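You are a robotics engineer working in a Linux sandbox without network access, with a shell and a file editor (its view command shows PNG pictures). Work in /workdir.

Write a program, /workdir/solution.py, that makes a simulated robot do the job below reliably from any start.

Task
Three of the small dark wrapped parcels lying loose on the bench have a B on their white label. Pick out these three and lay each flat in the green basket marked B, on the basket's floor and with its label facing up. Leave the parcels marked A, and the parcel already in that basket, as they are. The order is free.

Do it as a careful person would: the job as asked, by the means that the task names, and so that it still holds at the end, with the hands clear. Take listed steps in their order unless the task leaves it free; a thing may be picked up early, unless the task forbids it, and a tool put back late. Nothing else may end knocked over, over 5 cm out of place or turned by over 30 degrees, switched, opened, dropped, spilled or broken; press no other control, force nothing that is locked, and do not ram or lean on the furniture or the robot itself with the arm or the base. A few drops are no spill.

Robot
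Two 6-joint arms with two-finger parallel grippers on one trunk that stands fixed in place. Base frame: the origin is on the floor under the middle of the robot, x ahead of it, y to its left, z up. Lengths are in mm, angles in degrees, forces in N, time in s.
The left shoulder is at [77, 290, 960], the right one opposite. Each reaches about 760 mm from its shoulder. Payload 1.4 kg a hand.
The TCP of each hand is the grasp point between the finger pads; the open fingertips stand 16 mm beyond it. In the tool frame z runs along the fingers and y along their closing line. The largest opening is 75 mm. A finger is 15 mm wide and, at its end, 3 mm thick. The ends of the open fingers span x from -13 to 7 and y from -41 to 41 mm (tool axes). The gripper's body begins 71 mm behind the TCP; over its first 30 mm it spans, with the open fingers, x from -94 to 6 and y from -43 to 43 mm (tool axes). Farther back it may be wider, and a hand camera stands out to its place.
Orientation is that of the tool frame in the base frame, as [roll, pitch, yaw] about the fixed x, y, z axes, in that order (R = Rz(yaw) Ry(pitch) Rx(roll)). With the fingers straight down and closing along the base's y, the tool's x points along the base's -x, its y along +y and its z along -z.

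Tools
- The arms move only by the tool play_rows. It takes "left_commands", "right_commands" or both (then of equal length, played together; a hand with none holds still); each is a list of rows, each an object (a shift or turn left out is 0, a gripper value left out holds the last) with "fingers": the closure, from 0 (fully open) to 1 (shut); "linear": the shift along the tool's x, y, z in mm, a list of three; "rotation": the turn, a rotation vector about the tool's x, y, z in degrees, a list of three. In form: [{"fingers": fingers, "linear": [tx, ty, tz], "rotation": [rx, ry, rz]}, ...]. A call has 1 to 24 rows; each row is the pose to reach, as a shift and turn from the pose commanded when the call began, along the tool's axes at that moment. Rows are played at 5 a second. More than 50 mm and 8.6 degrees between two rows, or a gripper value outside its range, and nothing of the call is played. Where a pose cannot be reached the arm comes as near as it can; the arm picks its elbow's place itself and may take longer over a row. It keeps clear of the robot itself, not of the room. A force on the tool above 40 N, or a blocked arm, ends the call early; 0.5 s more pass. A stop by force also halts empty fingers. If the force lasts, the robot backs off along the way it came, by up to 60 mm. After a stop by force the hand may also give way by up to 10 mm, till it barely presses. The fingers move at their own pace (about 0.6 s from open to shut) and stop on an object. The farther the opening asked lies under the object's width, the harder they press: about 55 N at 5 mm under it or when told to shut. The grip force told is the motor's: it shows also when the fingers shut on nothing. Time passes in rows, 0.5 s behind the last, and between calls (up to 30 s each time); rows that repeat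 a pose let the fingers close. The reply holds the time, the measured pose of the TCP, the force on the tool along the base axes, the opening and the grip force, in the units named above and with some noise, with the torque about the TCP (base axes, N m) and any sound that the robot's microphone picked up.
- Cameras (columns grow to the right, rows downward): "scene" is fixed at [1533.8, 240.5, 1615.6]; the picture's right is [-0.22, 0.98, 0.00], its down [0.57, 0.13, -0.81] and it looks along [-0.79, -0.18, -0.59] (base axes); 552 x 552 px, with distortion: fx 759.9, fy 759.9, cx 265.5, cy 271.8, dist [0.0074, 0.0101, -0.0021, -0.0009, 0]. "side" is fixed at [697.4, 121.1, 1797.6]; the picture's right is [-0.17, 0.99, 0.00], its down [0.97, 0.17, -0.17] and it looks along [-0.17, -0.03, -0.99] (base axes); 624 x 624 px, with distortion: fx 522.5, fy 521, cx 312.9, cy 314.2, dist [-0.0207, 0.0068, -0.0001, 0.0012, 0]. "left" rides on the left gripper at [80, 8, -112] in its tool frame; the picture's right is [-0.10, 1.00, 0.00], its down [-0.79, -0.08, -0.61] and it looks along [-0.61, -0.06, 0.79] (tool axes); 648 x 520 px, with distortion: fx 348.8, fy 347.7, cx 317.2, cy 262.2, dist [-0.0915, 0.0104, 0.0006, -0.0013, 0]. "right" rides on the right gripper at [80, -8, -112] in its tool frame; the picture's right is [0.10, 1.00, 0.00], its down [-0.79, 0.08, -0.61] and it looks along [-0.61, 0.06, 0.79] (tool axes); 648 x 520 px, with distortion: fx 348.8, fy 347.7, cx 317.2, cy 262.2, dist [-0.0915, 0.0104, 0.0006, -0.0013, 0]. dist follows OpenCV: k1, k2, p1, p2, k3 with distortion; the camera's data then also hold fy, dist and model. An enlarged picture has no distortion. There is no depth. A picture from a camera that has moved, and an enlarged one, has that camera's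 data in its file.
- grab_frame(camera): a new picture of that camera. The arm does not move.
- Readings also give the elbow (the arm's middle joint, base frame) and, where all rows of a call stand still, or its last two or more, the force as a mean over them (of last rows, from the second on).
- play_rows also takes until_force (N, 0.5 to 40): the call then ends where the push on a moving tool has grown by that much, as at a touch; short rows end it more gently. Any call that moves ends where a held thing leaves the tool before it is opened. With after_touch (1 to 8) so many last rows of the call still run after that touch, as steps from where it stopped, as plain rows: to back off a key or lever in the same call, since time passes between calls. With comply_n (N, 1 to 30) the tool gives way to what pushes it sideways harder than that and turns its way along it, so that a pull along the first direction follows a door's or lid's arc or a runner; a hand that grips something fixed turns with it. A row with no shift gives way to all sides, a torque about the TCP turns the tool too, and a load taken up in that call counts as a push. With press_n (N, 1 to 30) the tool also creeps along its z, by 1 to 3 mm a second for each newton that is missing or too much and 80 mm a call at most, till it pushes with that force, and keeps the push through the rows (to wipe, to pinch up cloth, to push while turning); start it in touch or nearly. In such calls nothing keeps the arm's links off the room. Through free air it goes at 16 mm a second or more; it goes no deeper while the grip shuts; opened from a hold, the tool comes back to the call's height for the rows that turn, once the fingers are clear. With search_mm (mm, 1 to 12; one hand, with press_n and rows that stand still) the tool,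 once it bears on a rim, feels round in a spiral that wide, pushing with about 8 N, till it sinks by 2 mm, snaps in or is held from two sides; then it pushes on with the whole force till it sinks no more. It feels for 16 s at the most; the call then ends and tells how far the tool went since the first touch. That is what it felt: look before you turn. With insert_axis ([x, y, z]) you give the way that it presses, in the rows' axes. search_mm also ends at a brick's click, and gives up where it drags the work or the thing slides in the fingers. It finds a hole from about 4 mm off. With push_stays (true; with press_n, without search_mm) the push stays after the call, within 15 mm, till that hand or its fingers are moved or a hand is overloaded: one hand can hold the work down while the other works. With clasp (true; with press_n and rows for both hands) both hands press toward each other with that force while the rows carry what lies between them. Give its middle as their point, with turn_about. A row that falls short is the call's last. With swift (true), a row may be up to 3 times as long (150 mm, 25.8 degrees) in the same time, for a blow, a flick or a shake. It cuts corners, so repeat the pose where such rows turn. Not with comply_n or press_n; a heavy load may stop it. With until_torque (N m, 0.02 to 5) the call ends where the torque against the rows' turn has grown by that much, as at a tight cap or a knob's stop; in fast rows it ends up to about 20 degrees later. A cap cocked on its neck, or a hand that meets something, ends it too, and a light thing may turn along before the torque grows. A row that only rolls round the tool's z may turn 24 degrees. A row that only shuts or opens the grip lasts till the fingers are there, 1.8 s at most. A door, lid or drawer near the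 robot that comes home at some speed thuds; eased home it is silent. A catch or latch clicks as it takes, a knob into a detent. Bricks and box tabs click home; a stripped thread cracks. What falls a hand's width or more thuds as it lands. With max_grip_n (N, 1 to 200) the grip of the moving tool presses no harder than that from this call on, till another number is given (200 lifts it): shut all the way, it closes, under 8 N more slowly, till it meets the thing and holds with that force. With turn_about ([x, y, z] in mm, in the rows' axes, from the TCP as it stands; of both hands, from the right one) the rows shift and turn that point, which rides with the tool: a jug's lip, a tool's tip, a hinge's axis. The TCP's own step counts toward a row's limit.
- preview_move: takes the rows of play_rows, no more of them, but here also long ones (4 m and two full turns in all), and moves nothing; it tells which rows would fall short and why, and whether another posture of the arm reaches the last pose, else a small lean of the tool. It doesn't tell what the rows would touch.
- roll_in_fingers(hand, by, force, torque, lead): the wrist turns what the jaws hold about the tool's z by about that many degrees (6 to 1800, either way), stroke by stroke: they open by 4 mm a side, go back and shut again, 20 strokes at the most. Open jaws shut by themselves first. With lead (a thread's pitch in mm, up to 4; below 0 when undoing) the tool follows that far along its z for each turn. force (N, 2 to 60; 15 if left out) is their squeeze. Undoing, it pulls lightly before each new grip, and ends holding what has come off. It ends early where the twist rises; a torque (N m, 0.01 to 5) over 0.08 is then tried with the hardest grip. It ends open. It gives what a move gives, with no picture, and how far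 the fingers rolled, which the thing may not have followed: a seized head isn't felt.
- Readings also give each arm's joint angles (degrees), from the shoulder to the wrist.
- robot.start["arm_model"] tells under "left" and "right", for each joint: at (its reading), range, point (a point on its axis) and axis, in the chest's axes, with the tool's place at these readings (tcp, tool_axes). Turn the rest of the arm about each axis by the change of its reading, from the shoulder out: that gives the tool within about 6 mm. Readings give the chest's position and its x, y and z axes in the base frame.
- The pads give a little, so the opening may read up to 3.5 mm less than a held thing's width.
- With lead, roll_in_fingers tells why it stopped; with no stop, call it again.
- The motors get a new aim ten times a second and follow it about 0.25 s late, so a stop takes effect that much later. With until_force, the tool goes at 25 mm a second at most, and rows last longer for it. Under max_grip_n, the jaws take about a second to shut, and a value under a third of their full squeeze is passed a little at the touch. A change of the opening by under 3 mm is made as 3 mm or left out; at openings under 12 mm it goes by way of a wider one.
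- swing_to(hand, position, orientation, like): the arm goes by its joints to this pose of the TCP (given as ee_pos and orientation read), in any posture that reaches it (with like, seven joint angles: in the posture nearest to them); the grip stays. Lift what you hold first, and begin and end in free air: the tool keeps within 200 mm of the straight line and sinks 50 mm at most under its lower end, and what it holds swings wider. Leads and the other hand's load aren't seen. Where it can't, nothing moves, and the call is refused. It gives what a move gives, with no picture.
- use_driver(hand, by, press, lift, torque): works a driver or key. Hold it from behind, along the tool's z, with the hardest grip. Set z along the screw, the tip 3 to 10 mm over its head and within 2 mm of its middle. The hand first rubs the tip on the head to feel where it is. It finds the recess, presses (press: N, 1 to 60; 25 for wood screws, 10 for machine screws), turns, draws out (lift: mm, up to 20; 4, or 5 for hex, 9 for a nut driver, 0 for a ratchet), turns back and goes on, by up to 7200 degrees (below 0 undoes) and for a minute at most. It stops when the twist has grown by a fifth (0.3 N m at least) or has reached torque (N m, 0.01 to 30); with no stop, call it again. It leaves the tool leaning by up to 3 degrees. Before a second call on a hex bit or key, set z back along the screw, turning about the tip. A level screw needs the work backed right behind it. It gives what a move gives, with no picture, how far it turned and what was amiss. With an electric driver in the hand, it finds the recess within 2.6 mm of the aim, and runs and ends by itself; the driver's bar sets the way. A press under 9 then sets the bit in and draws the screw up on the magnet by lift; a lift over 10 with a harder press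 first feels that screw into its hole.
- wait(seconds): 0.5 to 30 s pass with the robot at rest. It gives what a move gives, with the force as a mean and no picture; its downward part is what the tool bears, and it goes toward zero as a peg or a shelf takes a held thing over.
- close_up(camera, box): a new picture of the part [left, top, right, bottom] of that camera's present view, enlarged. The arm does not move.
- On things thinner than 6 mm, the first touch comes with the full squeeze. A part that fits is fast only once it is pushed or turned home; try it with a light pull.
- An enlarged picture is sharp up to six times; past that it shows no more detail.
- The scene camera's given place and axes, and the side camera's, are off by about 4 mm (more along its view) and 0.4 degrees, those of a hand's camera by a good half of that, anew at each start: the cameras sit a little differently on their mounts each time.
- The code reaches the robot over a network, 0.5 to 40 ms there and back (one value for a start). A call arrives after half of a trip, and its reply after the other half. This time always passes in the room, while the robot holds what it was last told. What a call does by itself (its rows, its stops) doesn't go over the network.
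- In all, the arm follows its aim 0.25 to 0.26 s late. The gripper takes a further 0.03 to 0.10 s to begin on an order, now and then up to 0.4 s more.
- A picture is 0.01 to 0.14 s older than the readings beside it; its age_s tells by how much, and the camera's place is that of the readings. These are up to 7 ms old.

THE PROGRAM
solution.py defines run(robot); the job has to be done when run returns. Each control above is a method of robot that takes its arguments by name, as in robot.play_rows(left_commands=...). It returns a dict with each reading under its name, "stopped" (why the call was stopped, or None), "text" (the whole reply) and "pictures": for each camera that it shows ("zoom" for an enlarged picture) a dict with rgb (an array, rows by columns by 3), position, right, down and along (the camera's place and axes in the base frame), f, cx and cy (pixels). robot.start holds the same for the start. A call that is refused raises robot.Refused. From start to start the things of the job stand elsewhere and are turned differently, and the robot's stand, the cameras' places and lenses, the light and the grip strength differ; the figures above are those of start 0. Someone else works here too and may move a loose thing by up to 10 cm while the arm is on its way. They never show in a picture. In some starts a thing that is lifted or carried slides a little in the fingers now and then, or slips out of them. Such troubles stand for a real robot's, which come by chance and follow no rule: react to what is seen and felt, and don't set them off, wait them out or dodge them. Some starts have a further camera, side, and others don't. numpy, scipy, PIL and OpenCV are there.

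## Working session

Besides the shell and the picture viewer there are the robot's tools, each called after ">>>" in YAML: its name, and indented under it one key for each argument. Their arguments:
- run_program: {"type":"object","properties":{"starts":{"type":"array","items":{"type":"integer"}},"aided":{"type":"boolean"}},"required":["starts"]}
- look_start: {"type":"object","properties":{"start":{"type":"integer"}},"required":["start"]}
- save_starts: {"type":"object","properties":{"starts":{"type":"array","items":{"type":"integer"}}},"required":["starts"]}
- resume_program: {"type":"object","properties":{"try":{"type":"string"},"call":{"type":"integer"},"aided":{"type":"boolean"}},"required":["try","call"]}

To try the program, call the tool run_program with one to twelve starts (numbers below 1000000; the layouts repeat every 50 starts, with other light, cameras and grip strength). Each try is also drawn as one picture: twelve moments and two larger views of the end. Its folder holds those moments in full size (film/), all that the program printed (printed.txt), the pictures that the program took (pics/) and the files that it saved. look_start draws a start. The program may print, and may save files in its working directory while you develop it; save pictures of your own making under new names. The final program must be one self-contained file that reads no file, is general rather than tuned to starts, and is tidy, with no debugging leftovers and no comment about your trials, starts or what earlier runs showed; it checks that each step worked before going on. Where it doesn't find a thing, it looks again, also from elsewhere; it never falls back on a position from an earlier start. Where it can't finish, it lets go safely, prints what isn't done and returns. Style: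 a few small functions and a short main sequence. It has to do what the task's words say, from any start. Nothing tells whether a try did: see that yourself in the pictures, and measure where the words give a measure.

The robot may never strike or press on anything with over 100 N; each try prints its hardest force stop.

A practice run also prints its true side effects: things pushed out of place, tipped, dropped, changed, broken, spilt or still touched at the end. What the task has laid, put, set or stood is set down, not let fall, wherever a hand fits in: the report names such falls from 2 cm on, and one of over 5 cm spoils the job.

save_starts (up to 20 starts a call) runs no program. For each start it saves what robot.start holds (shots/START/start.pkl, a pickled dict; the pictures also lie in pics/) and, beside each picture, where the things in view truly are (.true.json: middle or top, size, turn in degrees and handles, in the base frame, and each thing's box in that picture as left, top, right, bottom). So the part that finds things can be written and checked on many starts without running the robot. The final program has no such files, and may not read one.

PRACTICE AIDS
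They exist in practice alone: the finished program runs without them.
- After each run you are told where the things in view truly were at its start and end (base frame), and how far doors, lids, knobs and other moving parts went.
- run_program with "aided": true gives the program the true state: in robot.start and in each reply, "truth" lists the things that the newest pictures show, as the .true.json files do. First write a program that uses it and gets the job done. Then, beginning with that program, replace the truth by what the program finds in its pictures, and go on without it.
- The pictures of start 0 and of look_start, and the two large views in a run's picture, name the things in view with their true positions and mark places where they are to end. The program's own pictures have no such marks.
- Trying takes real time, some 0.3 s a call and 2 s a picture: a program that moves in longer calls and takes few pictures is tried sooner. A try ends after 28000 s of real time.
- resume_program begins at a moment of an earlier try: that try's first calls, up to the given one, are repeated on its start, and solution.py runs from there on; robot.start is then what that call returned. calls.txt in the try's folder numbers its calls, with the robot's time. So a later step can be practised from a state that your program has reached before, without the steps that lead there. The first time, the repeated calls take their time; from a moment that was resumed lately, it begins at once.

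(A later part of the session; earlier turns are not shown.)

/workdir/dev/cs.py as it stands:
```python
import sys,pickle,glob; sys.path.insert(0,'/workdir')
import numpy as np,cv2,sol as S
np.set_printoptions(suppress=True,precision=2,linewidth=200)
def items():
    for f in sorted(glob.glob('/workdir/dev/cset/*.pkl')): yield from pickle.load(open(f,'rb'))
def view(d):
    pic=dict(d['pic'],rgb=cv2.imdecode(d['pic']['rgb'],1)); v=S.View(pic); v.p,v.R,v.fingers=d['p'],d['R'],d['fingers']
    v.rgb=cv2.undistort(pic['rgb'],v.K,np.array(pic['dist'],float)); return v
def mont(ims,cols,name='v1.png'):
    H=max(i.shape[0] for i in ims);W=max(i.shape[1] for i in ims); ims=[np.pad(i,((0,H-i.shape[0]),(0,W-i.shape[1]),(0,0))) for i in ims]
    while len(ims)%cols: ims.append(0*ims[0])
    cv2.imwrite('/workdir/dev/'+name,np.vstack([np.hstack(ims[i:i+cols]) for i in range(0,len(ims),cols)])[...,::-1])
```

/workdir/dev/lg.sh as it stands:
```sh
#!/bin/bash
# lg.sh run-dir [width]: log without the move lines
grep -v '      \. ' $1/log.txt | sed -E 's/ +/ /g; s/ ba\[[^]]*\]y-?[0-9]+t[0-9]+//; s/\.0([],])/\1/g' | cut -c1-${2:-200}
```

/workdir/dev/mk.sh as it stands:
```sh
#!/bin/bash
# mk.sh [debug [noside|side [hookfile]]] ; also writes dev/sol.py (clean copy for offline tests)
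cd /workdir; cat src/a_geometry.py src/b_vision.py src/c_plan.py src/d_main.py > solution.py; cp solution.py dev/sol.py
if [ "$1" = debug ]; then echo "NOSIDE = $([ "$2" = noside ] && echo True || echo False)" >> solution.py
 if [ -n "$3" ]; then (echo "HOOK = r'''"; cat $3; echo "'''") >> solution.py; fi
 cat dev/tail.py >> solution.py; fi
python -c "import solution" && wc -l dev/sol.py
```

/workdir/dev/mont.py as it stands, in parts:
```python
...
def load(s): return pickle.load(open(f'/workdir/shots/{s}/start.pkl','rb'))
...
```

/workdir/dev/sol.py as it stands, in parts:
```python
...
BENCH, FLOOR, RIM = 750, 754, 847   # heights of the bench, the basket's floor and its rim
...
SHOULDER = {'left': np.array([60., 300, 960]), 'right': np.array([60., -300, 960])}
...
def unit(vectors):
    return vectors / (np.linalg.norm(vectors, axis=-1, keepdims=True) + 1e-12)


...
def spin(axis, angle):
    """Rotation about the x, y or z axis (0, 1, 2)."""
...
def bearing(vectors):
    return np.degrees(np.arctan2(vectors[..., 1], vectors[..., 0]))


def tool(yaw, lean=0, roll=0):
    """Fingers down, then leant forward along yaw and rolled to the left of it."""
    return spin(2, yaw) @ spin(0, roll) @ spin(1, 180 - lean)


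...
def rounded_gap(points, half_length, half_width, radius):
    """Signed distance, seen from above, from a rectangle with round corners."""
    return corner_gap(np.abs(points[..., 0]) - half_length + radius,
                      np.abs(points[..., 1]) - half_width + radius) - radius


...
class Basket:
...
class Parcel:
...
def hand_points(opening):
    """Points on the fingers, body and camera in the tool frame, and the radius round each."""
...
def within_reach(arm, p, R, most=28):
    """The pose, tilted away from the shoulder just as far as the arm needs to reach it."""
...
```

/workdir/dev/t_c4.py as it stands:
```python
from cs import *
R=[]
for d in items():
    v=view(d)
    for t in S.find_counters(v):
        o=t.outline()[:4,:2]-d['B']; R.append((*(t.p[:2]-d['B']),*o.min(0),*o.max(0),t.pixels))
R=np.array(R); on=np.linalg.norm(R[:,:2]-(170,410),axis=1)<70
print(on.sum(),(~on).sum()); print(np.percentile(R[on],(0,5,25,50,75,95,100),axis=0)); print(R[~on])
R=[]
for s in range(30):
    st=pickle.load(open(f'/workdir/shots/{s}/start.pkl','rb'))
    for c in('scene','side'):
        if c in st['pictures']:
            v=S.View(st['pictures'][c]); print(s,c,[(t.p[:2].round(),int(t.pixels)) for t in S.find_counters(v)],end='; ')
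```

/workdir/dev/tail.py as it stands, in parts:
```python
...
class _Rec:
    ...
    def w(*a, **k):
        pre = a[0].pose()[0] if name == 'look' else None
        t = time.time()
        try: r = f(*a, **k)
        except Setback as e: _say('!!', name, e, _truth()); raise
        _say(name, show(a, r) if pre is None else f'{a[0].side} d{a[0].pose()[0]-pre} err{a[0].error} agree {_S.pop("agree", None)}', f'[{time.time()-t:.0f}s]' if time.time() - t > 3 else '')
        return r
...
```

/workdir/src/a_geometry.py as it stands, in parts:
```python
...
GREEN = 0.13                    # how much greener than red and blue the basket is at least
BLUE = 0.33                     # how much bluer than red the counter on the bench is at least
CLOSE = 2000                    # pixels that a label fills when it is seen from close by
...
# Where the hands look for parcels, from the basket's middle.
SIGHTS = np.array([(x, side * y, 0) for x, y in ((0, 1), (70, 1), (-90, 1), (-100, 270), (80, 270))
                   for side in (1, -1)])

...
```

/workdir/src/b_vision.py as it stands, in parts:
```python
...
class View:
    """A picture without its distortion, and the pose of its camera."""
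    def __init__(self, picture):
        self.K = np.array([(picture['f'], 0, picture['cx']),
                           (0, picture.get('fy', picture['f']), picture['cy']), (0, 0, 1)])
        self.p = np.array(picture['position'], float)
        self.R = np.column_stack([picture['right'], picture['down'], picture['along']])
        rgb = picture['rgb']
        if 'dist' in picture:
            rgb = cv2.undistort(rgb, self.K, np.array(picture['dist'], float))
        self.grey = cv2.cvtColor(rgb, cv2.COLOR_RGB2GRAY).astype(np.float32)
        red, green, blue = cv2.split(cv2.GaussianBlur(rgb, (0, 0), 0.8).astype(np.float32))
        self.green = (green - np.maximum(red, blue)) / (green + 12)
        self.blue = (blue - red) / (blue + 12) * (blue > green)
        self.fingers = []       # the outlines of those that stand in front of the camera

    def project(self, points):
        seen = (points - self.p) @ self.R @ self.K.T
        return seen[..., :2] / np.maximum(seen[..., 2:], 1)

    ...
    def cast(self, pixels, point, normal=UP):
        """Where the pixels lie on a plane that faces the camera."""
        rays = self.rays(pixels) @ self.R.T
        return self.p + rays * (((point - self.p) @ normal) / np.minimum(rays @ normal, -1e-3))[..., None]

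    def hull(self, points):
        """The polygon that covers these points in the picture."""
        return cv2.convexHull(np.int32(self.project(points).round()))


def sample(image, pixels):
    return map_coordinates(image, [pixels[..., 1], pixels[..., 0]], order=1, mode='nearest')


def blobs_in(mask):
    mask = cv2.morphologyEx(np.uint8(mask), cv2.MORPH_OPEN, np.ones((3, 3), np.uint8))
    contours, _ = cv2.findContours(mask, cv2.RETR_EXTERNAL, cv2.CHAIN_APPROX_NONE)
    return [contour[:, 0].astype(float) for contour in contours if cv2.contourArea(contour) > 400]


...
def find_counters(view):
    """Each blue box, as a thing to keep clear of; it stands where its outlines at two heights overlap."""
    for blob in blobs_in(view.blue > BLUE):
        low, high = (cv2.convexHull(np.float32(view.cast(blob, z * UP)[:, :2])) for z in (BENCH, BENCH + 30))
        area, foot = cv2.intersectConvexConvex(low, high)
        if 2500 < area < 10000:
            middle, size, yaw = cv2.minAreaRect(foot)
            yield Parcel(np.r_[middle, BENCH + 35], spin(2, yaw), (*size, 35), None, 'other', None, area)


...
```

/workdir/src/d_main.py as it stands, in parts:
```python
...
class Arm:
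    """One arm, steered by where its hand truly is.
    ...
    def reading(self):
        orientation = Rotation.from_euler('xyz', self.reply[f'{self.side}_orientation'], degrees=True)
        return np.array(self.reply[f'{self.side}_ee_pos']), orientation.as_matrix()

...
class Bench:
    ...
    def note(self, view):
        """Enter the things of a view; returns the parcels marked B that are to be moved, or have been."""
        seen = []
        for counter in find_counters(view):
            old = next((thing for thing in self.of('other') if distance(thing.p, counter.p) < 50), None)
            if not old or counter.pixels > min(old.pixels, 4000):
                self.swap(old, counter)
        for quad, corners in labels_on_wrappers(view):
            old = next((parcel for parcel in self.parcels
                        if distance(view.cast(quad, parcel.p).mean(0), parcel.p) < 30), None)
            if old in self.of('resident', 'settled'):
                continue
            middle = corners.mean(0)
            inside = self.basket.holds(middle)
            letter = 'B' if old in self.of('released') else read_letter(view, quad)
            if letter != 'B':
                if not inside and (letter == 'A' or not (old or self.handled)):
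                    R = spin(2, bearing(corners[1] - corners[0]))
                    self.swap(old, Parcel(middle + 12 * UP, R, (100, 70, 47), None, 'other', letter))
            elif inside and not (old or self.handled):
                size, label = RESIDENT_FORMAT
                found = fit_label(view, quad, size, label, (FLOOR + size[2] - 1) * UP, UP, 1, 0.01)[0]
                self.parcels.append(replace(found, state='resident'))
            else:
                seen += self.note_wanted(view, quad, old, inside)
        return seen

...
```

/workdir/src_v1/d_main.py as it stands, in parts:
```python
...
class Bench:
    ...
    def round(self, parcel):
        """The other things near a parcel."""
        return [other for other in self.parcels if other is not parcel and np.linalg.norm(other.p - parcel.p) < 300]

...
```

```bash
cd /workdir; grep -h seek_basket runs/025*/log.txt; dev/lg.sh runs/025_start212 330 | grep -v ' note $' | grep -v ' look ' | sed -E 's/err\[[^]]*\]//; s/others \[[^]]*\]//' | cut -c1-250
```

```text
   3     7 seek_basket [643.2  18.6   0. ] -2.8 [6s]
   3     4 seek_basket [534.9 -80.1   0. ] -3.6 [4s]
   3     6 seek_basket [641.5 -78.9   0. ] -1.7 [5s]
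   3     5 seek_basket [534.5  15.7   0. ] -1.5 [4s]
 3 5 seek_basket [534.5 15.7 0. ] -1.5 [4s]
 12 17 note <loose 78 [448.7 294.8 772.9] y68 t0 m1.2> 
 21 43 note <loose 109 [ 335.6 -249.8 790.6] y73 t0 m0.3> 
 27 56 note <loose 78 [443.7 289.8 776.1] y67 t0 m2.4> 
 30 61 note <loose 109 [ 335.8 -247.3 789.9] y74 t0 m0.4> 
 39 78 note <loose 78 [443.6 290.2 777.4] y66 t0 m2.9> 
 39 78 survey B[534.5 15.7] <resident 131 [617.6 44.9 800.5] y88 t0> <loose 109 [ 335.8 -247.3 789.9] y74 t0 m0.4> <loose 78 [443.6 290.2 777.4] y66 t0 m2.9>  | 8 [447, 296, 762]y70t0 9 [508, 395, 767]y-4t0 11[349, -238,
 42 82 note <loose 109 [ 333.1 -247.7 790.5] y73 t0 m0.8> 
 42 82 plan_layout cost 0.8 grasp 0.3 [ 331. -254.7 776.8] [73.4 20. 0. ] open 75.0 slot [-71.1 -46.2 -5.6 19.9 -0.8] 
 48 91 locate <loose 109 [ 332.2 -250.8 790.3] y75 t1> 
 52 98 plan_lift [ 66.6 -0.3 108.3] x -140 
 54 101 pick 8 [447, 296, 762]y70t0 9 [508, 395, 767]y-4t0 11[409, -234, 914]y76t1 11[688, -325, 779]y-143t18 11[732, -364, 763]y-133t0 8 [792, -184, 761]y-56t0 [15s]
 56 104 locate <loose 109 [460.8 -30.3 938.5] y-6 t7> 
 56 104 check_hold was [-13.1 -0. -15.1] -160 now [-14.6 0. -13. ] -160 
 62 113 place [451.9 -26.3 773. ] <released 109 [462.2 -28.5 796. ] y-6 t0> 8 [447, 296, 762]y70t0 9 [508, 395, 767]y-4t0 11[470, -14, 775]y-5t0 8 [792, -184, 761]y-56t0 11[688, -325, 779]y-143t18 11[732, -364, 763]y-133t0 [15s]
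 62 113 handle_next [36s]
 67 125 note <settled 109 [464.1 -27.5 795.1] y-6 t0 m0.5> 
 70 133 note <loose 78 [449.1 295.5 772.5] y68 t0 m0.9> 
 85 172 note <loose 78 [443.2 289.8 776.2] y67 t0 m2.4> 
 94 188 survey B[534.5 15.7] <resident 131 [617.6 44.9 800.5] y88 t0> <settled 109 [464.1 -27.5 795.1] y-6 t0 m0.5> <loose 78 [443.2 289.8 776.2] y67 t0 m2.4>  | 8 [447, 296, 762]y70t0 9 [508, 395, 767]y-4t0
 96 190 note <loose 78 [449.7 298. 771.6] y68 t0 m0.6> 
 96 190 find_body NONE 
 98 193 find_body NONE 
 100 195 note <loose 78 [449.8 294.4 773.7] y69 t0 m2.0> 
 100 195 find_body NONE 
 102 197 find_body NONE 
 105 204 find_body NONE 
 108 210 find_body NONE 
 111 217 note <loose 78 [440.2 287.6 778.1] y67 t0 m3.1> 
 111 217 find_body NONE 
 114 223 find_body NONE 
 117 231 find_body NONE 
 119 234 note <loose 78 [442.9 290.1 776.1] y67 t0 m2.7> 
 119 234 plan_layout cost 0.3 grasp 0.2 [440.2 283.6 776.3] [67. 15. 0.] open 70.0 slot [-50.7 42.4 -80.9 15.4 1. ] 
 124 242 locate <loose 78 [446.4 288.6 773.3] y68 t0> 
 129 249 plan_lift [ 7.6 0.8 106.8] x -80 
 131 252 pick 8 [455, 295, 897]y69t0 9 [508, 395, 767]y-4t0 11[470, -14, 775]y-5t0 [14s]
 133 257 locate <loose 78 [484.6 62.6 926.4] y-80 t10> 
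 133 257 check_hold was [-6.2 0. 1.6] -165 now [-5.6 0. 0.5] -164 
 141 267 place [486. 62. 772.7] <released 78 [484.9 59.5 777. ] y-81 t0> 8 [493, 71, 765]y-80t0 9 [508, 395, 767]y-4t0 11[470, -14, 775]y-5t0 8 [792, -184, 761]y-56t0 11[688, -325, 779]y-143t18 [16s]
 141 267 handle_next [34s]
 145 273 note <settled 109 [464.5 -28. 794.1] y-6 t0 m0.7> <settled 78 [492.2 54.3 775.7] y98 t0 m2.0> 
 172 336 survey B[534.5 15.7] <resident 131 [617.6 44.9 800.5] y88 t0> <settled 109 [464.5 -28. 794.1] y-6 t0 m0.7> <settled 78 [492.2 54.3 775.7] y98 t0 m2.0>  | 8 [493, 71, 765]y-80t0 9 [508, 395, 767]y-4t
 175 343 find_body NONE 
 177 345 find_body NONE 
 179 347 find_body NONE 
 182 356 find_body NONE 
 185 363 note <loose 86 [511.2 381.8 785.1] y-5 t0 m1.0> 
 187 365 note <loose 86 [511.2 383.4 784.8] y175 t0 m1.0> 
 187 365 plan_layout cost 6.9 grasp 0.6 [504.4 384. 778.5] [-5.1 10. 0. ] open 75.0 slot [-109. 42.2 -92.1 21.5 -14.9] 
 192 372 locate NONE 
 192 372 !! pick the parcel is not under the hand 8 [493, 71, 765]y-80t0 9 [544, 340, 767]y-11t0 11[470, -14, 775]y-5t0
 192 372 !! handle_next the parcel is not under the hand 8 [493, 71, 765]y-80t0 9 [544, 340, 767]y-11t0 11[470, -14, 775]y-5t0
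 192 372 survey B[534.5 15.7] <resident 131 [617.6 44.9 800.5] y88 t0> <settled 109 [464.5 -28. 794.1] y-6 t0 m0.7> <settled 78 [492.2 54.3 775.7] y98 t0 m2.0> <loose 86 [511.2 383.4 784.8] y175 t0 m1.0> others [(915, -270), (728, -271), (716, -332),
 196 376 note <loose 86 [547. 327.8 784.2] y167 t0 m0.9> 
 198 378 note <loose 86 [545.7 327.8 784.2] y167 t0 m0.7> 
 200 379 note <loose 86 [545.8 328.3 784.7] y167 t0 m1.1> 
 200 379 !! handle_next a parcel is not where it was 8 [493, 71, 765]y-80t0 9 [544, 340, 767]y-11t0 11[470, -14, 775]y-5t0
 200 379 survey B[534.5 15.7] <resident 131 [617.6 44.9 800.5] y88 t0> <settled 109 [464.5 -28. 794.1] y-6 t0 m0.7> <settled 78 [492.2 54.3 775.7] y98 t0 m2.0> <loose 86 [545.8 328.3 784.7] y167 t0 m1.1> others [(915, -270), (728, -271), (716, -332),
 202 381 note <loose 86 [545.7 327.7 784. ] y167 t0 m0.9> 
 202 381 plan_layout cost 6.4 grasp 0.6 [539.4 329.1 778.3] [-12.5 5. 0. ] open 75.0 slot [-82.6 53. -4.5 29.4 4.3] 
 208 388 locate <loose 86 [543.3 331. 785. ] y169 t1> 
 213 394 plan_lift [ -0.2 -1. 105.5] x 2 
 215 399 pick 8 [493, 71, 765]y-80t0 9 [542, 340, 901]y-10t9 11[470, -14, 775]y-5t0 [14s]
 217 402 locate <loose 86 [438.7 59.1 926.4] y-8 t24> 
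 217 402 check_hold was [-7.8 0. -9.9] -175 now [ -6.9 -0. -10. ] -175 
 225 411 place [441.2 68.8 785.3] <released 86 [453.3 70.9 787. ] y-7 t0> 8 [495, 71, 765]y-82t0 9 [445, 76, 782]y0t23 11[470, -14, 775]y-5t0 8 [792, -184, 761]y-56t0 [15s]
 225 411 handle_next [32s]
 229 416 note <settled 109 [464.3 -27.8 794.4] y-7 t0 m0.3> <released 86 [431.5 66.3 795.7] y-1 t21 m4.5> 
 232 424 note <released 86 [432. 68. 796.4] y180 t22 m4.8> 
 241 450 note <released 86 [431.2 66.2 795.8] y-1 t21 m4.6> 
 244 457 note <released 86 [437.4 73.9 790.1] y-180 t21 m4.0> 
 247 463 note <released 86 [447.1 52.7 781.8] y-7 t13 m4.1> 
 256 478 survey B[534.5 15.7] <resident 131 [617.6 44.9 800.5] y88 t0> <settled 109 [464.3 -27.8 794.4] y-7 t0 m0.3> <loose 86 [447.1 52.7 781.8] y-7 t13 m4.1>  | 8 [495, 71, 765]y-82t0 9 [443, 7
 259 486 note <loose 86 [431.2 66.2 795.8] y-1 t21 m4.6> 
 259 486 find_body NONE 
 261 488 note <loose 86 [431.1 66.1 795.8] y-1 t22 m4.7> 
 261 488 find_body NONE 
 263 490 find_body NONE 
 266 498 note <loose 86 [432.3 68.5 796.3] y180 t22 m4.9> 
 266 498 find_body NONE 
 269 506 note <loose 86 [432.2 66.4 795.8] y-1 t23 m4.8> 
 269 506 find_body NONE 
 271 508 find_body NONE 
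 274 515 find_body NONE 
 277 522 note <loose 86 [438.2 59.5 787.8] y-2 t20 m3.8> 
 277 522 find_body NONE 
 280 529 find_body NONE 
 283 537 find_body NONE 
 286 544 find_body NONE 
 289 550 find_body NONE 
 291 552 note <loose 86 [430.8 66.2 796.4] y-1 t22 m4.7> 
 293 554 note <loose 86 [431.7 65.9 796.1] y-1 t20 m4.5> 
 295 555 note <loose 86 [436.9 63.1 791. ] y-3 t16 m3.2> 
 295 555 plan_layout cost 0.9 grasp 0.9 [432.2 62.7 783.9] [-2.8 20.3 1.5] open 75.0 slot [-73.4 44. -90.6 5.3 0.6] 
 300 562 locate <loose 86 [438.3 63.7 796.3] y-3 t13> 
 303 567 plan_lift [22. -2.5 96. ] x -80 
 305 571 pick 8 [495, 71, 765]y-82t0 9 [457, 75, 903]y-1t21 11[470, -14, 775]y-5t0 8 [792, -184, 761]y-56t0 [13s]
 307 574 locate <loose 86 [462.2 72.8 932. ] y-90 t18> 
 307 574 check_hold was [-9.6 0. -9.6] -173 now [ -1.5 -0. -15.2] 177 
 317 587 locate <loose 86 [459. 65.9 938.2] y-91 t12> 
 317 587 check_hold was [ -1.5 -0. -15.2] 177 now [ -2.3 -0. -15.5] 180 
 327 600 locate <loose 86 [455.1 62.7 935.3] y-91 t12> 
 327 600 check_hold was [ -2.3 -0. -15.5] 180 now [ -3.3 -0. -14. ] -180 
 333 608 !! place the parcel does not get all the way down 8 [518, 69, 765]y-81t0 9 [471, 76, 795]y-88t4 11[471, -14, 775]y-5t0 8 [792, -184, 761]y-56t0
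 333 608 !! handle_next the parcel does not get all the way down 8 [518, 69, 765]y-81t0 9 [471, 76, 795]y-88t4 11[471, -14, 775]y-5t0 8 [792, -184, 761]y-56t0
 342 626 note <loose 86 [441.8 56.6 787.8] y2 t0 m0.6> <loose 86 [525.1 55. 780.4] y82 t0 m3.2> <settled 109 [464.1 -27.4 795.1] y-7 t0 m0.6> 
 344 627 note <loose 86 [442.5 56.7 788.1] y2 t0 m0.8> <loose 86 [526.9 54.7 779.5] y82 t0 m3.7> 
 344 627 survey B[534.5 15.7] <resident 131 [617.6 44.9 800.5] y88 t0> <settled 109 [464.1 -27.4 795.1] y-7 t0 m0.6> <loose 86 [442.5 56.7 788.1] y2 t0 m0.8> <loose 86 [526.9 54.7 779.5] y82 t0 m3.7> others [(915, -270), (728, -271), (716, -332), (47
 346 629 note <loose 86 [441.1 56.8 787.7] y2 t0 m0.8> <loose 86 [532.2 50.6 771.9] y73 t10 m8.0> 
 346 629 plan_layout cost 2.5 grasp 1.6 [434.3 56.5 781.5] [ 1.9 10. 0. ] open 69.0 slot [-91.6 47.9 -93.1 10.1 -7.1] 
 351 637 locate <loose 86 [440.2 55.6 789.4] y2 t1> 
 354 642 plan_lift [ 23.7 0.6 100.1] x -80 
 356 645 pick 8 [528, 72, 765]y-94t0 9 [462, 69, 898]y3t3 11[471, -14, 775]y-5t0 8 [792, -184, 761]y-56t0 [12s]
 358 649 locate <loose 86 [462.7 63.2 927. ] y-94 t10> 
 358 649 check_hold was [-10.9 -0. -7.8] -170 now [-11.4 -0. -5.2] -171 
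 363 657 place [451.2 76.7 779.4] <released 86 [444.2 66. 787. ] y-93 t0> 8 [528, 72, 765]y-94t0 9 [455, 82, 770]y-91t0 11[471, -14, 775]y-5t0 8 [792, -184, 761]y-56t0 [11s]
 363 657 handle_next [28s]
 367 663 note <loose 86 [525.2 55.2 780.7] y82 t0 m3.1> <settled 109 [464.2 -27.3 795.1] y-7 t0 m0.5> <settled 86 [450.5 70.6 789.2] y88 t0 m1.1> 
 367 663 survey B[534.5 15.7] <resident 131 [617.6 44.9 800.5] y88 t0> <loose 86 [525.2 55.2 780.7] y82 t0 m3.1> <settled 109 [464.2 -27.3 795.1] y-7 t0 m0.5> <settled 86 [450.5 70.6 789.2] y88 t0 m1.1> others [(915, -270), (728, -271), (716, -332), 
 369 664 note <loose 86 [526.7 54.8 779.8] y82 t0 m3.4> 
 369 664 handle_next 
```

```bash
cd /workdir/dev && cat > t_cov.py <<'E'
from cs import *
from itertools import product
st=pickle.load(open('/workdir/shots/0/start.pkl','rb'))
class Rb: start=st
def cover(B,sights,side):
    arm=S.Arm(Rb,side); v=S.View(st['pictures'][side]); p0,R0=arm.reading(); m,ax=(v.p-p0)@R0,R0.T@v.R
    X,Y=np.meshgrid(np.arange(-200,201,20),np.arange(170,471,20),indexing='ij'); G=np.stack([X+B[0],Y*arm.outward+B[1],0*X+778],-1)
    ring=np.array([(30*np.cos(a),30*np.sin(a),0) for a in np.arange(0,6.28,.5)]); P=G[...,None,:]+ring; n=0*X; basket=S.Basket(np.r_[B,0],S.spin(2,90))
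    for s in sights:
        point=np.r_[B,0]+(s[0],s[1]*arm.outward,0); radial=S.unit((point-S.SHOULDER[side])*(1,1,0))
        p,R=S.within_reach(arm,(point-120*radial)*(1,1,0)+960*S.UP,S.tool(S.bearing(radial)),most=52); v.p,v.R=p+R@m,R@ax
        ok=np.zeros((520,648),np.uint8); ok[4:-4,4:-4]=1
        for f in np.split(p+S.hand_points(75)[0][:-6]@R.T,2): cv2.fillConvexPoly(ok,v.hull(f),0)
        u=v.project(P); vis=S.sample(ok.astype(float),u).min(-1)>.9
        ray=P+(v.p-P)*((847-778)/(v.p[2]-778)); vis&=(S.rounded_gap((ray-basket.p)@basket.R,171,135,32)>0).all(-1)
        d=np.linalg.norm(v.p-G,axis=-1); vis&=(v.p[2]-778)/d>.68; n+=vis
    return n
if __name__=='__main__':
    old=[(0,1),(70,1),(-90,1),(-100,270),(80,270)]
    Bs=[np.array(b,float) for b in product((540,640),(-70,30))]
    cand=list(product((-170,-100,-30,40,110,180),(200,270,340,410,480)))
    C={s:np.array([cover(B,[s],side) for B in Bs for side in('left','right')]) for s in old+cand}
    cur=list(old)
    for k in range(5):
        n=sum(C[s] for s in cur); print(cur[5:],(n>0).mean().round(3),(n>1).mean().round(3))
        if k in(0,3): print('\n'.join(''.join(str(x) for x in r) for r in (n==0).sum(0).T))
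        cur.append(max(cand,key=lambda s:((n+C[s])>0).mean()+.2*((n+C[s])>1).mean()))
E
OMP_NUM_THREADS=1 python t_cov.py
```

```text
[] 0.551 0.001
000013686420024688888
000000146420014488888
000000004430003478888
000000004440002468888
000000003440000448888
000000000440000448888
000000001440000448888
000000003743000448888
000000358743001458888
200001488744002468888
300001478854103468888
400000247864124578888
410000146864324688888
520000357864435788888
530001467865456888888
641013578865567888888
[(-30, 340)] 0.668 0.225
[(-30, 340), (40, 340)] 0.698 0.395
[(-30, 340), (40, 340), (180, 340)] 0.754 0.404
000000000100024477888
000000000000014456888
000000000000003445688
000000000000002444688
000000000000000444478
000000000000000444468
000000000000000444458
000000000000000444448
000000000000001444448
200000000000002444448
300000000000003444448
400000000000024554468
410000000000024664478
520000000000235764588
530000000001356864688
641000000002567866788
[(-30, 340), (40, 340), (180, 340), (-100, 340)] 0.769 0.576
```

```bash
cd /workdir/dev && sed -i 's#/d>.68#/d>.58#' t_cov.py && cat > t_cov2.py <<'E'
from t_cov import *
from itertools import combinations
old=[(0,1),(70,1),(-90,1),(-100,270),(80,270)]
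Bs=[np.array(b,float) for b in product((540,640),(-70,30))]
cand=list(product((-170,-100,-30,10,50,110,180),(220,280,340,410)))
C={s:np.array([cover(B,[s],side) for B in Bs for side in('left','right')]) for s in old+cand}
n=sum(C[s] for s in old); X,Y=np.meshgrid(np.arange(-200,201,20),np.arange(170,471,20),indexing='ij'); w=np.where((X<=140)&(Y<=380),1,.3)
for k in (0,1,2,3):
    r=sorted(((((n+sum(C[s] for s in c))>0)*w).mean()/w.mean(),c) for c in combinations(cand,k))[::-1]; print(r[:4])
    if k==2: print('\n'.join(''.join(str(x) for x in r) for r in ((n+sum(C[s] for s in r[0][1]))==0).sum(0).T))
E
OMP_NUM_THREADS=1 python t_cov2.py | sed 's/np.float64//g'
```

```text
[((0.8553153717627403), ())]
[((0.9465852130325817), ((10, 340),)), ((0.9436612364243943), ((10, 280),)), ((0.9424603174603173), ((-30, 280),)), ((0.9407372598162073), ((-30, 340),))]
[((0.965434419381788), ((10, 340), (110, 410))), ((0.965434419381788), ((10, 280), (110, 410))), ((0.9642335004177112), ((-30, 280), (110, 410))), ((0.9635025062656642), ((10, 340), (110, 280)))]
000001000000000002558
000000000000000000446
000000000000000000445
000000000000000000344
000000000000000000144
000000000000000000044
000000000000000000044
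000000000000000000044
000000000000000000044
200000000000000000044
300000000000000000044
400000000000000000044
410000000000000000044
520000000000000000244
530000000000000000244
641000000000000000244
[((0.9740497076023392), ((-100, 410), (10, 410), (110, 410))), ((0.9740497076023392), ((-100, 410), (10, 340), (110, 410))), ((0.9740497076023392), ((-100, 410), (10, 280), (110, 410))), ((0.9740497076023392), ((-100, 410), (-30, 410), (110, 410)))]
```

```bash
cd /workdir/dev && cat > t_c7.py <<'E'
from cs import *
R=[]
for i,d in enumerate(items()):
    v=view(d); r,g,b=cv2.split(cv2.GaussianBlur(v.rgb,(0,0),.8).astype(np.float32)); blue=(b-r)/np.maximum(b,v.grey.mean()+1)*(b>g)
    for th in (.18,.22,.26,.3,.34,.38):
        for c in S.blobs_in(blue>th):
            q=v.cast(c.mean(0),775*S.UP)[:2]-d['B']; R.append((th,*q,cv2.contourArea(cv2.convexHull(np.float32(c)))))
R=np.array(R)
for th in np.unique(R[:,0]):
    r=R[R[:,0]==th]; on=np.linalg.norm(r[:,1:3]-(170,410),axis=1)<70; o=r[~on]; o=o[(o[:,1]<330)&(abs(o[:,2])<560)]
    print(th,on.sum(),np.median(r[on,1:],0),'others',(~on).sum(),len(o))
E
OMP_NUM_THREADS=1 python t_c7.py
```

```text
0.18 281 [ 158.31  409.22 2414.  ] others 351 172
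0.22 277 [ 159.26  409.63 2330.  ] others 100 34
0.26 272 [ 160.15  409.67 2216.5 ] others 52 12
0.3 268 [ 162.15  409.97 2089.25] others 19 0
0.34 259 [ 163.51  410.8  1905.  ] others 11 0
0.38 234 [ 164.24  411.26 1859.  ] others 9 0
```

```bash
cd /workdir && python - <<'E'
def sub(f,a,b):
    s=open(f).read(); assert s.count(a)==1,(f,a,s.count(a)); open(f,'w').write(s.replace(a,b))
sub('src/b_vision.py',"(blue - red) / (blue + 12) * (blue > green)","(blue - red) / np.maximum(blue, self.grey.mean() + 1) * (blue > green)")
sub('src/a_geometry.py',"BLUE = 0.33 ","BLUE = 0.3  ")
sub('src/a_geometry.py','''SIGHTS = np.array([(x, side * y, 0) for x, y in ((0, 1), (70, 1), (-90, 1), (-100, 270), (80, 270))
                   for side in (1, -1)])''','''SIGHTS = np.array([(x, side * y, 0) for (x, y), side in product(
    [(0, 1), (70, 1), (-90, 1), (-100, 270), (80, 270), (-10, 330), (110, 400)], (1, -1))])''')
E
cd dev; ./mk.sh; OMP_NUM_THREADS=1 python t_c4.py | sed 's/array//g' | cut -c1-2500
```

```text
1278 dev/sol.py
127 3
[[ 159.04  406.36  137.19  368.9   180.88  441.57 2518.54]
 [ 172.29  409.81  145.43  371.22  196.51  446.27 2664.22]
 [ 176.49  411.83  149.12  373.73  202.98  449.09 3251.73]
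 [ 179.4   413.44  153.37  375.83  205.39  451.   3659.1 ]
 [ 182.01  414.98  157.68  378.87  207.17  452.18 4203.05]
 [ 186.11  417.21  163.49  381.69  211.74  454.51 4620.31]
 [ 192.27  433.21  169.76  398.05  222.32  468.38 5310.03]]
[[ 600.83  744.15  540.9   700.7   660.76  787.59 3218.49]
 [ 573.89  743.78  527.7   717.34  620.08  770.22 3098.78]
 [ 514.11  763.98  458.9   721.67  569.31  806.3  7523.38]]
0 scene [(([821., 388.]), 3940)]; 0 side [(([820., 404.]), 2588)]; 1 scene []; 1 side [(([767., 399.]), 3660)]; 2 scene []; 2 side [(([723., 398.]), 3817)]; 3 scene []; 3 side [(([824., 441.]), 5087)]; 4 scene []; 4 side []; 5 scene [(([706., 337.]), 4367)]; 5 side [(([712., 336.]), 5316)]; 6 scene [(([711., 430.]), 3700)]; 6 side []; 7 scene []; 7 side [(([816., 341.]), 4757)]; 8 scene [(([808., 328.]), 2548)]; 8 side [(([815., 338.]), 4759)]; 9 scene [(([804., 390.]), 4657)]; 9 side [(([818., 394.]), 4366)]; 10 scene []; 10 side [(([808., 342.]), 5219)]; 11 scene [(([803., 336.]), 4757)]; 11 side [(([818., 333.]), 5449)]; 12 scene []; 12 side [(([714., 440.]), 5119)]; 13 scene []; 13 side [(([718., 347.]), 4541)]; 14 scene [(([759., 390.]), 4095)]; 14 side [(([767., 387.]), 4422)]; 15 scene []; 15 side [(([746., 437.]), 2543)]; 16 scene [(([757., 343.]), 4086)]; 16 side [(([773., 345.]), 4729)]; 17 scene []; 17 side [(([766., 444.]), 4066)]; 18 scene [(([812., 392.]), 4737)]; 18 side [(([813., 391.]), 4421)]; 19 scene []; 19 side [(([719., 340.]), 5228)]; 20 scene [(([709., 390.]), 3904)]; 20 side [(([714., 391.]), 4749)]; 21 scene [(([709., 387.]), 3038)]; 21 side []; 22 scene []; 22 side [(([717., 390.]), 5520)]; 23 scene []; 23 side [(([815., 339.]), 4834)]; 24 scene [(([760., 382.]), 3140)]; 24 side [(([761., 387.]), 4578)]; 25 scene [(([713., 339.]), 2857)];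 25 side [(([720., 340.]), 5671)]; 26 scene [(([709., 391.]), 3758)]; 26 side [(([717., 383.]), 3633)]; 27 scene [(([713., 393.]), 4420)]; 27 side [(([722., 389.]), 5101)]; 28 scene []; 28 side [(([718., 384.]), 5383)]; 29 scene []; 29 side [(([715., 389.]), 4467)]; 
```

```bash
cd /workdir && python - <<'E'
def sub(f,a,b):
    s=open(f).read(); assert s.count(a)==1,(f,a,s.count(a)); open(f,'w').write(s.replace(a,b))
sub('src/b_vision.py','''            middle, size, yaw = cv2.minAreaRect(foot)
            yield Parcel(np.r_[middle, BENCH + 35], spin(2, yaw), (*size, 35), None, 'other', None, area)''','''            middle, (length, width), yaw = cv2.minAreaRect(foot)
            yield Parcel(np.r_[middle, BENCH + 35], spin(2, yaw), (length + 8, width + 8, 35),
                         state='other', letter=None, pixels=area)''')
sub('src/d_main.py',"min(old.pixels, 4000)","min(old.pixels, 3500)")
E
dev/mk.sh debug side dev/h5.py
```

```text
1279 dev/sol.py
```

>>> run_program:
  starts: [172,173]
  aided: true

```text
start 172: the program ran to its end; ended at 398 s after 237 calls; force stops 0; side effects: inbound parcel tipped; inbound parcel was dropped, not set down; picture: runs/026_start172/film.png
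truly, at the start (base frame, mm): 8 by 4 by 2 cm boxed parcel middle [364.0, 210.0, 762.0], turned 141.0 degrees; basket middle [540.0, -20.0, 800.0], turned -90.0 degrees; 9 by 6 by 3 cm bundled parcel middle [623.0, 286.0, 767.0], turned -158.0 degrees; 11 by 5 by 4 cm bundled parcel middle [513.0, -213.0, 771.0], turned -161.0 degrees; 13 by 7 by 5 cm bundled parcel middle [625.0, 16.0, 778.0], turned -90.0 degrees
truly, at the end (base frame, mm): 8 by 4 by 2 cm boxed parcel middle [471.0, 14.0, 765.0], turned 100.0 degrees; basket middle [540.0, -20.0, 800.0], turned -90.0 degrees; 9 by 6 by 3 cm bundled parcel middle [834.0, 35.0, 767.0], turned -99.0 degrees; 11 by 5 by 4 cm bundled parcel middle [467.0, -64.0, 775.0], turned 178.0 degrees; unsealed soft mailer middle [470.0, 568.0, 765.0], turned -90.0 degrees; 13 by 6 by 4 cm bundled parcel middle [626.0, -441.0, 772.0], turned -62.0 degrees
truly, parts that move: parcel counter add key slides from 0 (shut) to 2 (open) mm: -0 at the start, -0 to -0 on the way, -0 at the end; parcel counter clear key slides from 0 (shut) to 2 (open) mm: -0 at the start, -0 to -0 on the way, -0 at the end; label printer print key slides from 0 (shut) to 2 (open) mm: -0 at the start, -0 to -0 on the way, -0 at the end; label printer power key slides from 0 (shut) to 2 (open) mm: -0 at the start, -0 to -0 on the way, -0 at the end; label printer lid turns from 0 (shut) to 105 (open) degrees: -0 at the start, -0 to -0 on the way, -0 at the end; parcel scale tare button slides from 0 (shut) to 2 (open) mm: -0 at the start, -0 to -0 on the way, -0 at the end
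Trying again: the parcel slipped out.
Not done: 1 of the parcels marked B not seen flat and label up in the basket.

start 173: the program ran to its end; ended at 275 s after 182 calls; force stops 0; side effects: none; picture: runs/026_start173/film.png
truly, at the start (base frame, mm): 8 by 4 by 2 cm boxed parcel middle [489.0, 286.0, 762.0], turned -121.0 degrees; basket middle [640.0, -70.0, 800.0], turned -90.0 degrees; 9 by 6 by 3 cm bundled parcel middle [624.0, 255.0, 767.0], turned -156.0 degrees; 11 by 5 by 4 cm bundled parcel middle [594.0, -319.0, 771.0], turned 102.0 degrees; unsealed soft mailer middle [570.0, 518.0, 765.0], turned -90.0 degrees
truly, at the end (base frame, mm): 8 by 4 by 2 cm boxed parcel middle [595.0, -28.0, 765.0], turned 77.0 degrees; basket middle [640.0, -70.0, 800.0], turned -90.0 degrees; 9 by 6 by 3 cm bundled parcel middle [562.0, -98.0, 770.0], turned -180.0 degrees; 11 by 5 by 4 cm bundled parcel middle [638.0, -109.0, 775.0], turned 90.0 degrees; unsealed soft mailer middle [570.0, 518.0, 765.0], turned -90.0 degrees
truly, parts that move: parcel counter add key slides from 0 (shut) to 2 (open) mm: -0 at the start, -0 to -0 on the way, -0 at the end; parcel counter clear key slides from 0 (shut) to 2 (open) mm: -0 at the start, -0 to -0 on the way, -0 at the end; label printer print key slides from 0 (shut) to 2 (open) mm: -0 at the start, -0 to -0 on the way, -0 at the end; label printer power key slides from 0 (shut) to 2 (open) mm: -0 at the start, -0 to -0 on the way, -0 at the end; label printer lid turns from 0 (shut) to 105 (open) degrees: -0 at the start, -0 to -0 on the way, -0 at the end; top pedestal drawer slides from 0 (shut) to 455 (open) mm: 0 at the start, 0 to 0 on the way, 0 at the end
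Trying again: the parcel slipped out.
Trying again: the parcel slipped out.
Trying again: the parcel slipped out.
All parcels marked B lie flat and label up in the basket.
```

```bash
cd /workdir; cp -r src src_v5; dev/mk.sh debug noside
```

```text
1279 dev/sol.py
```

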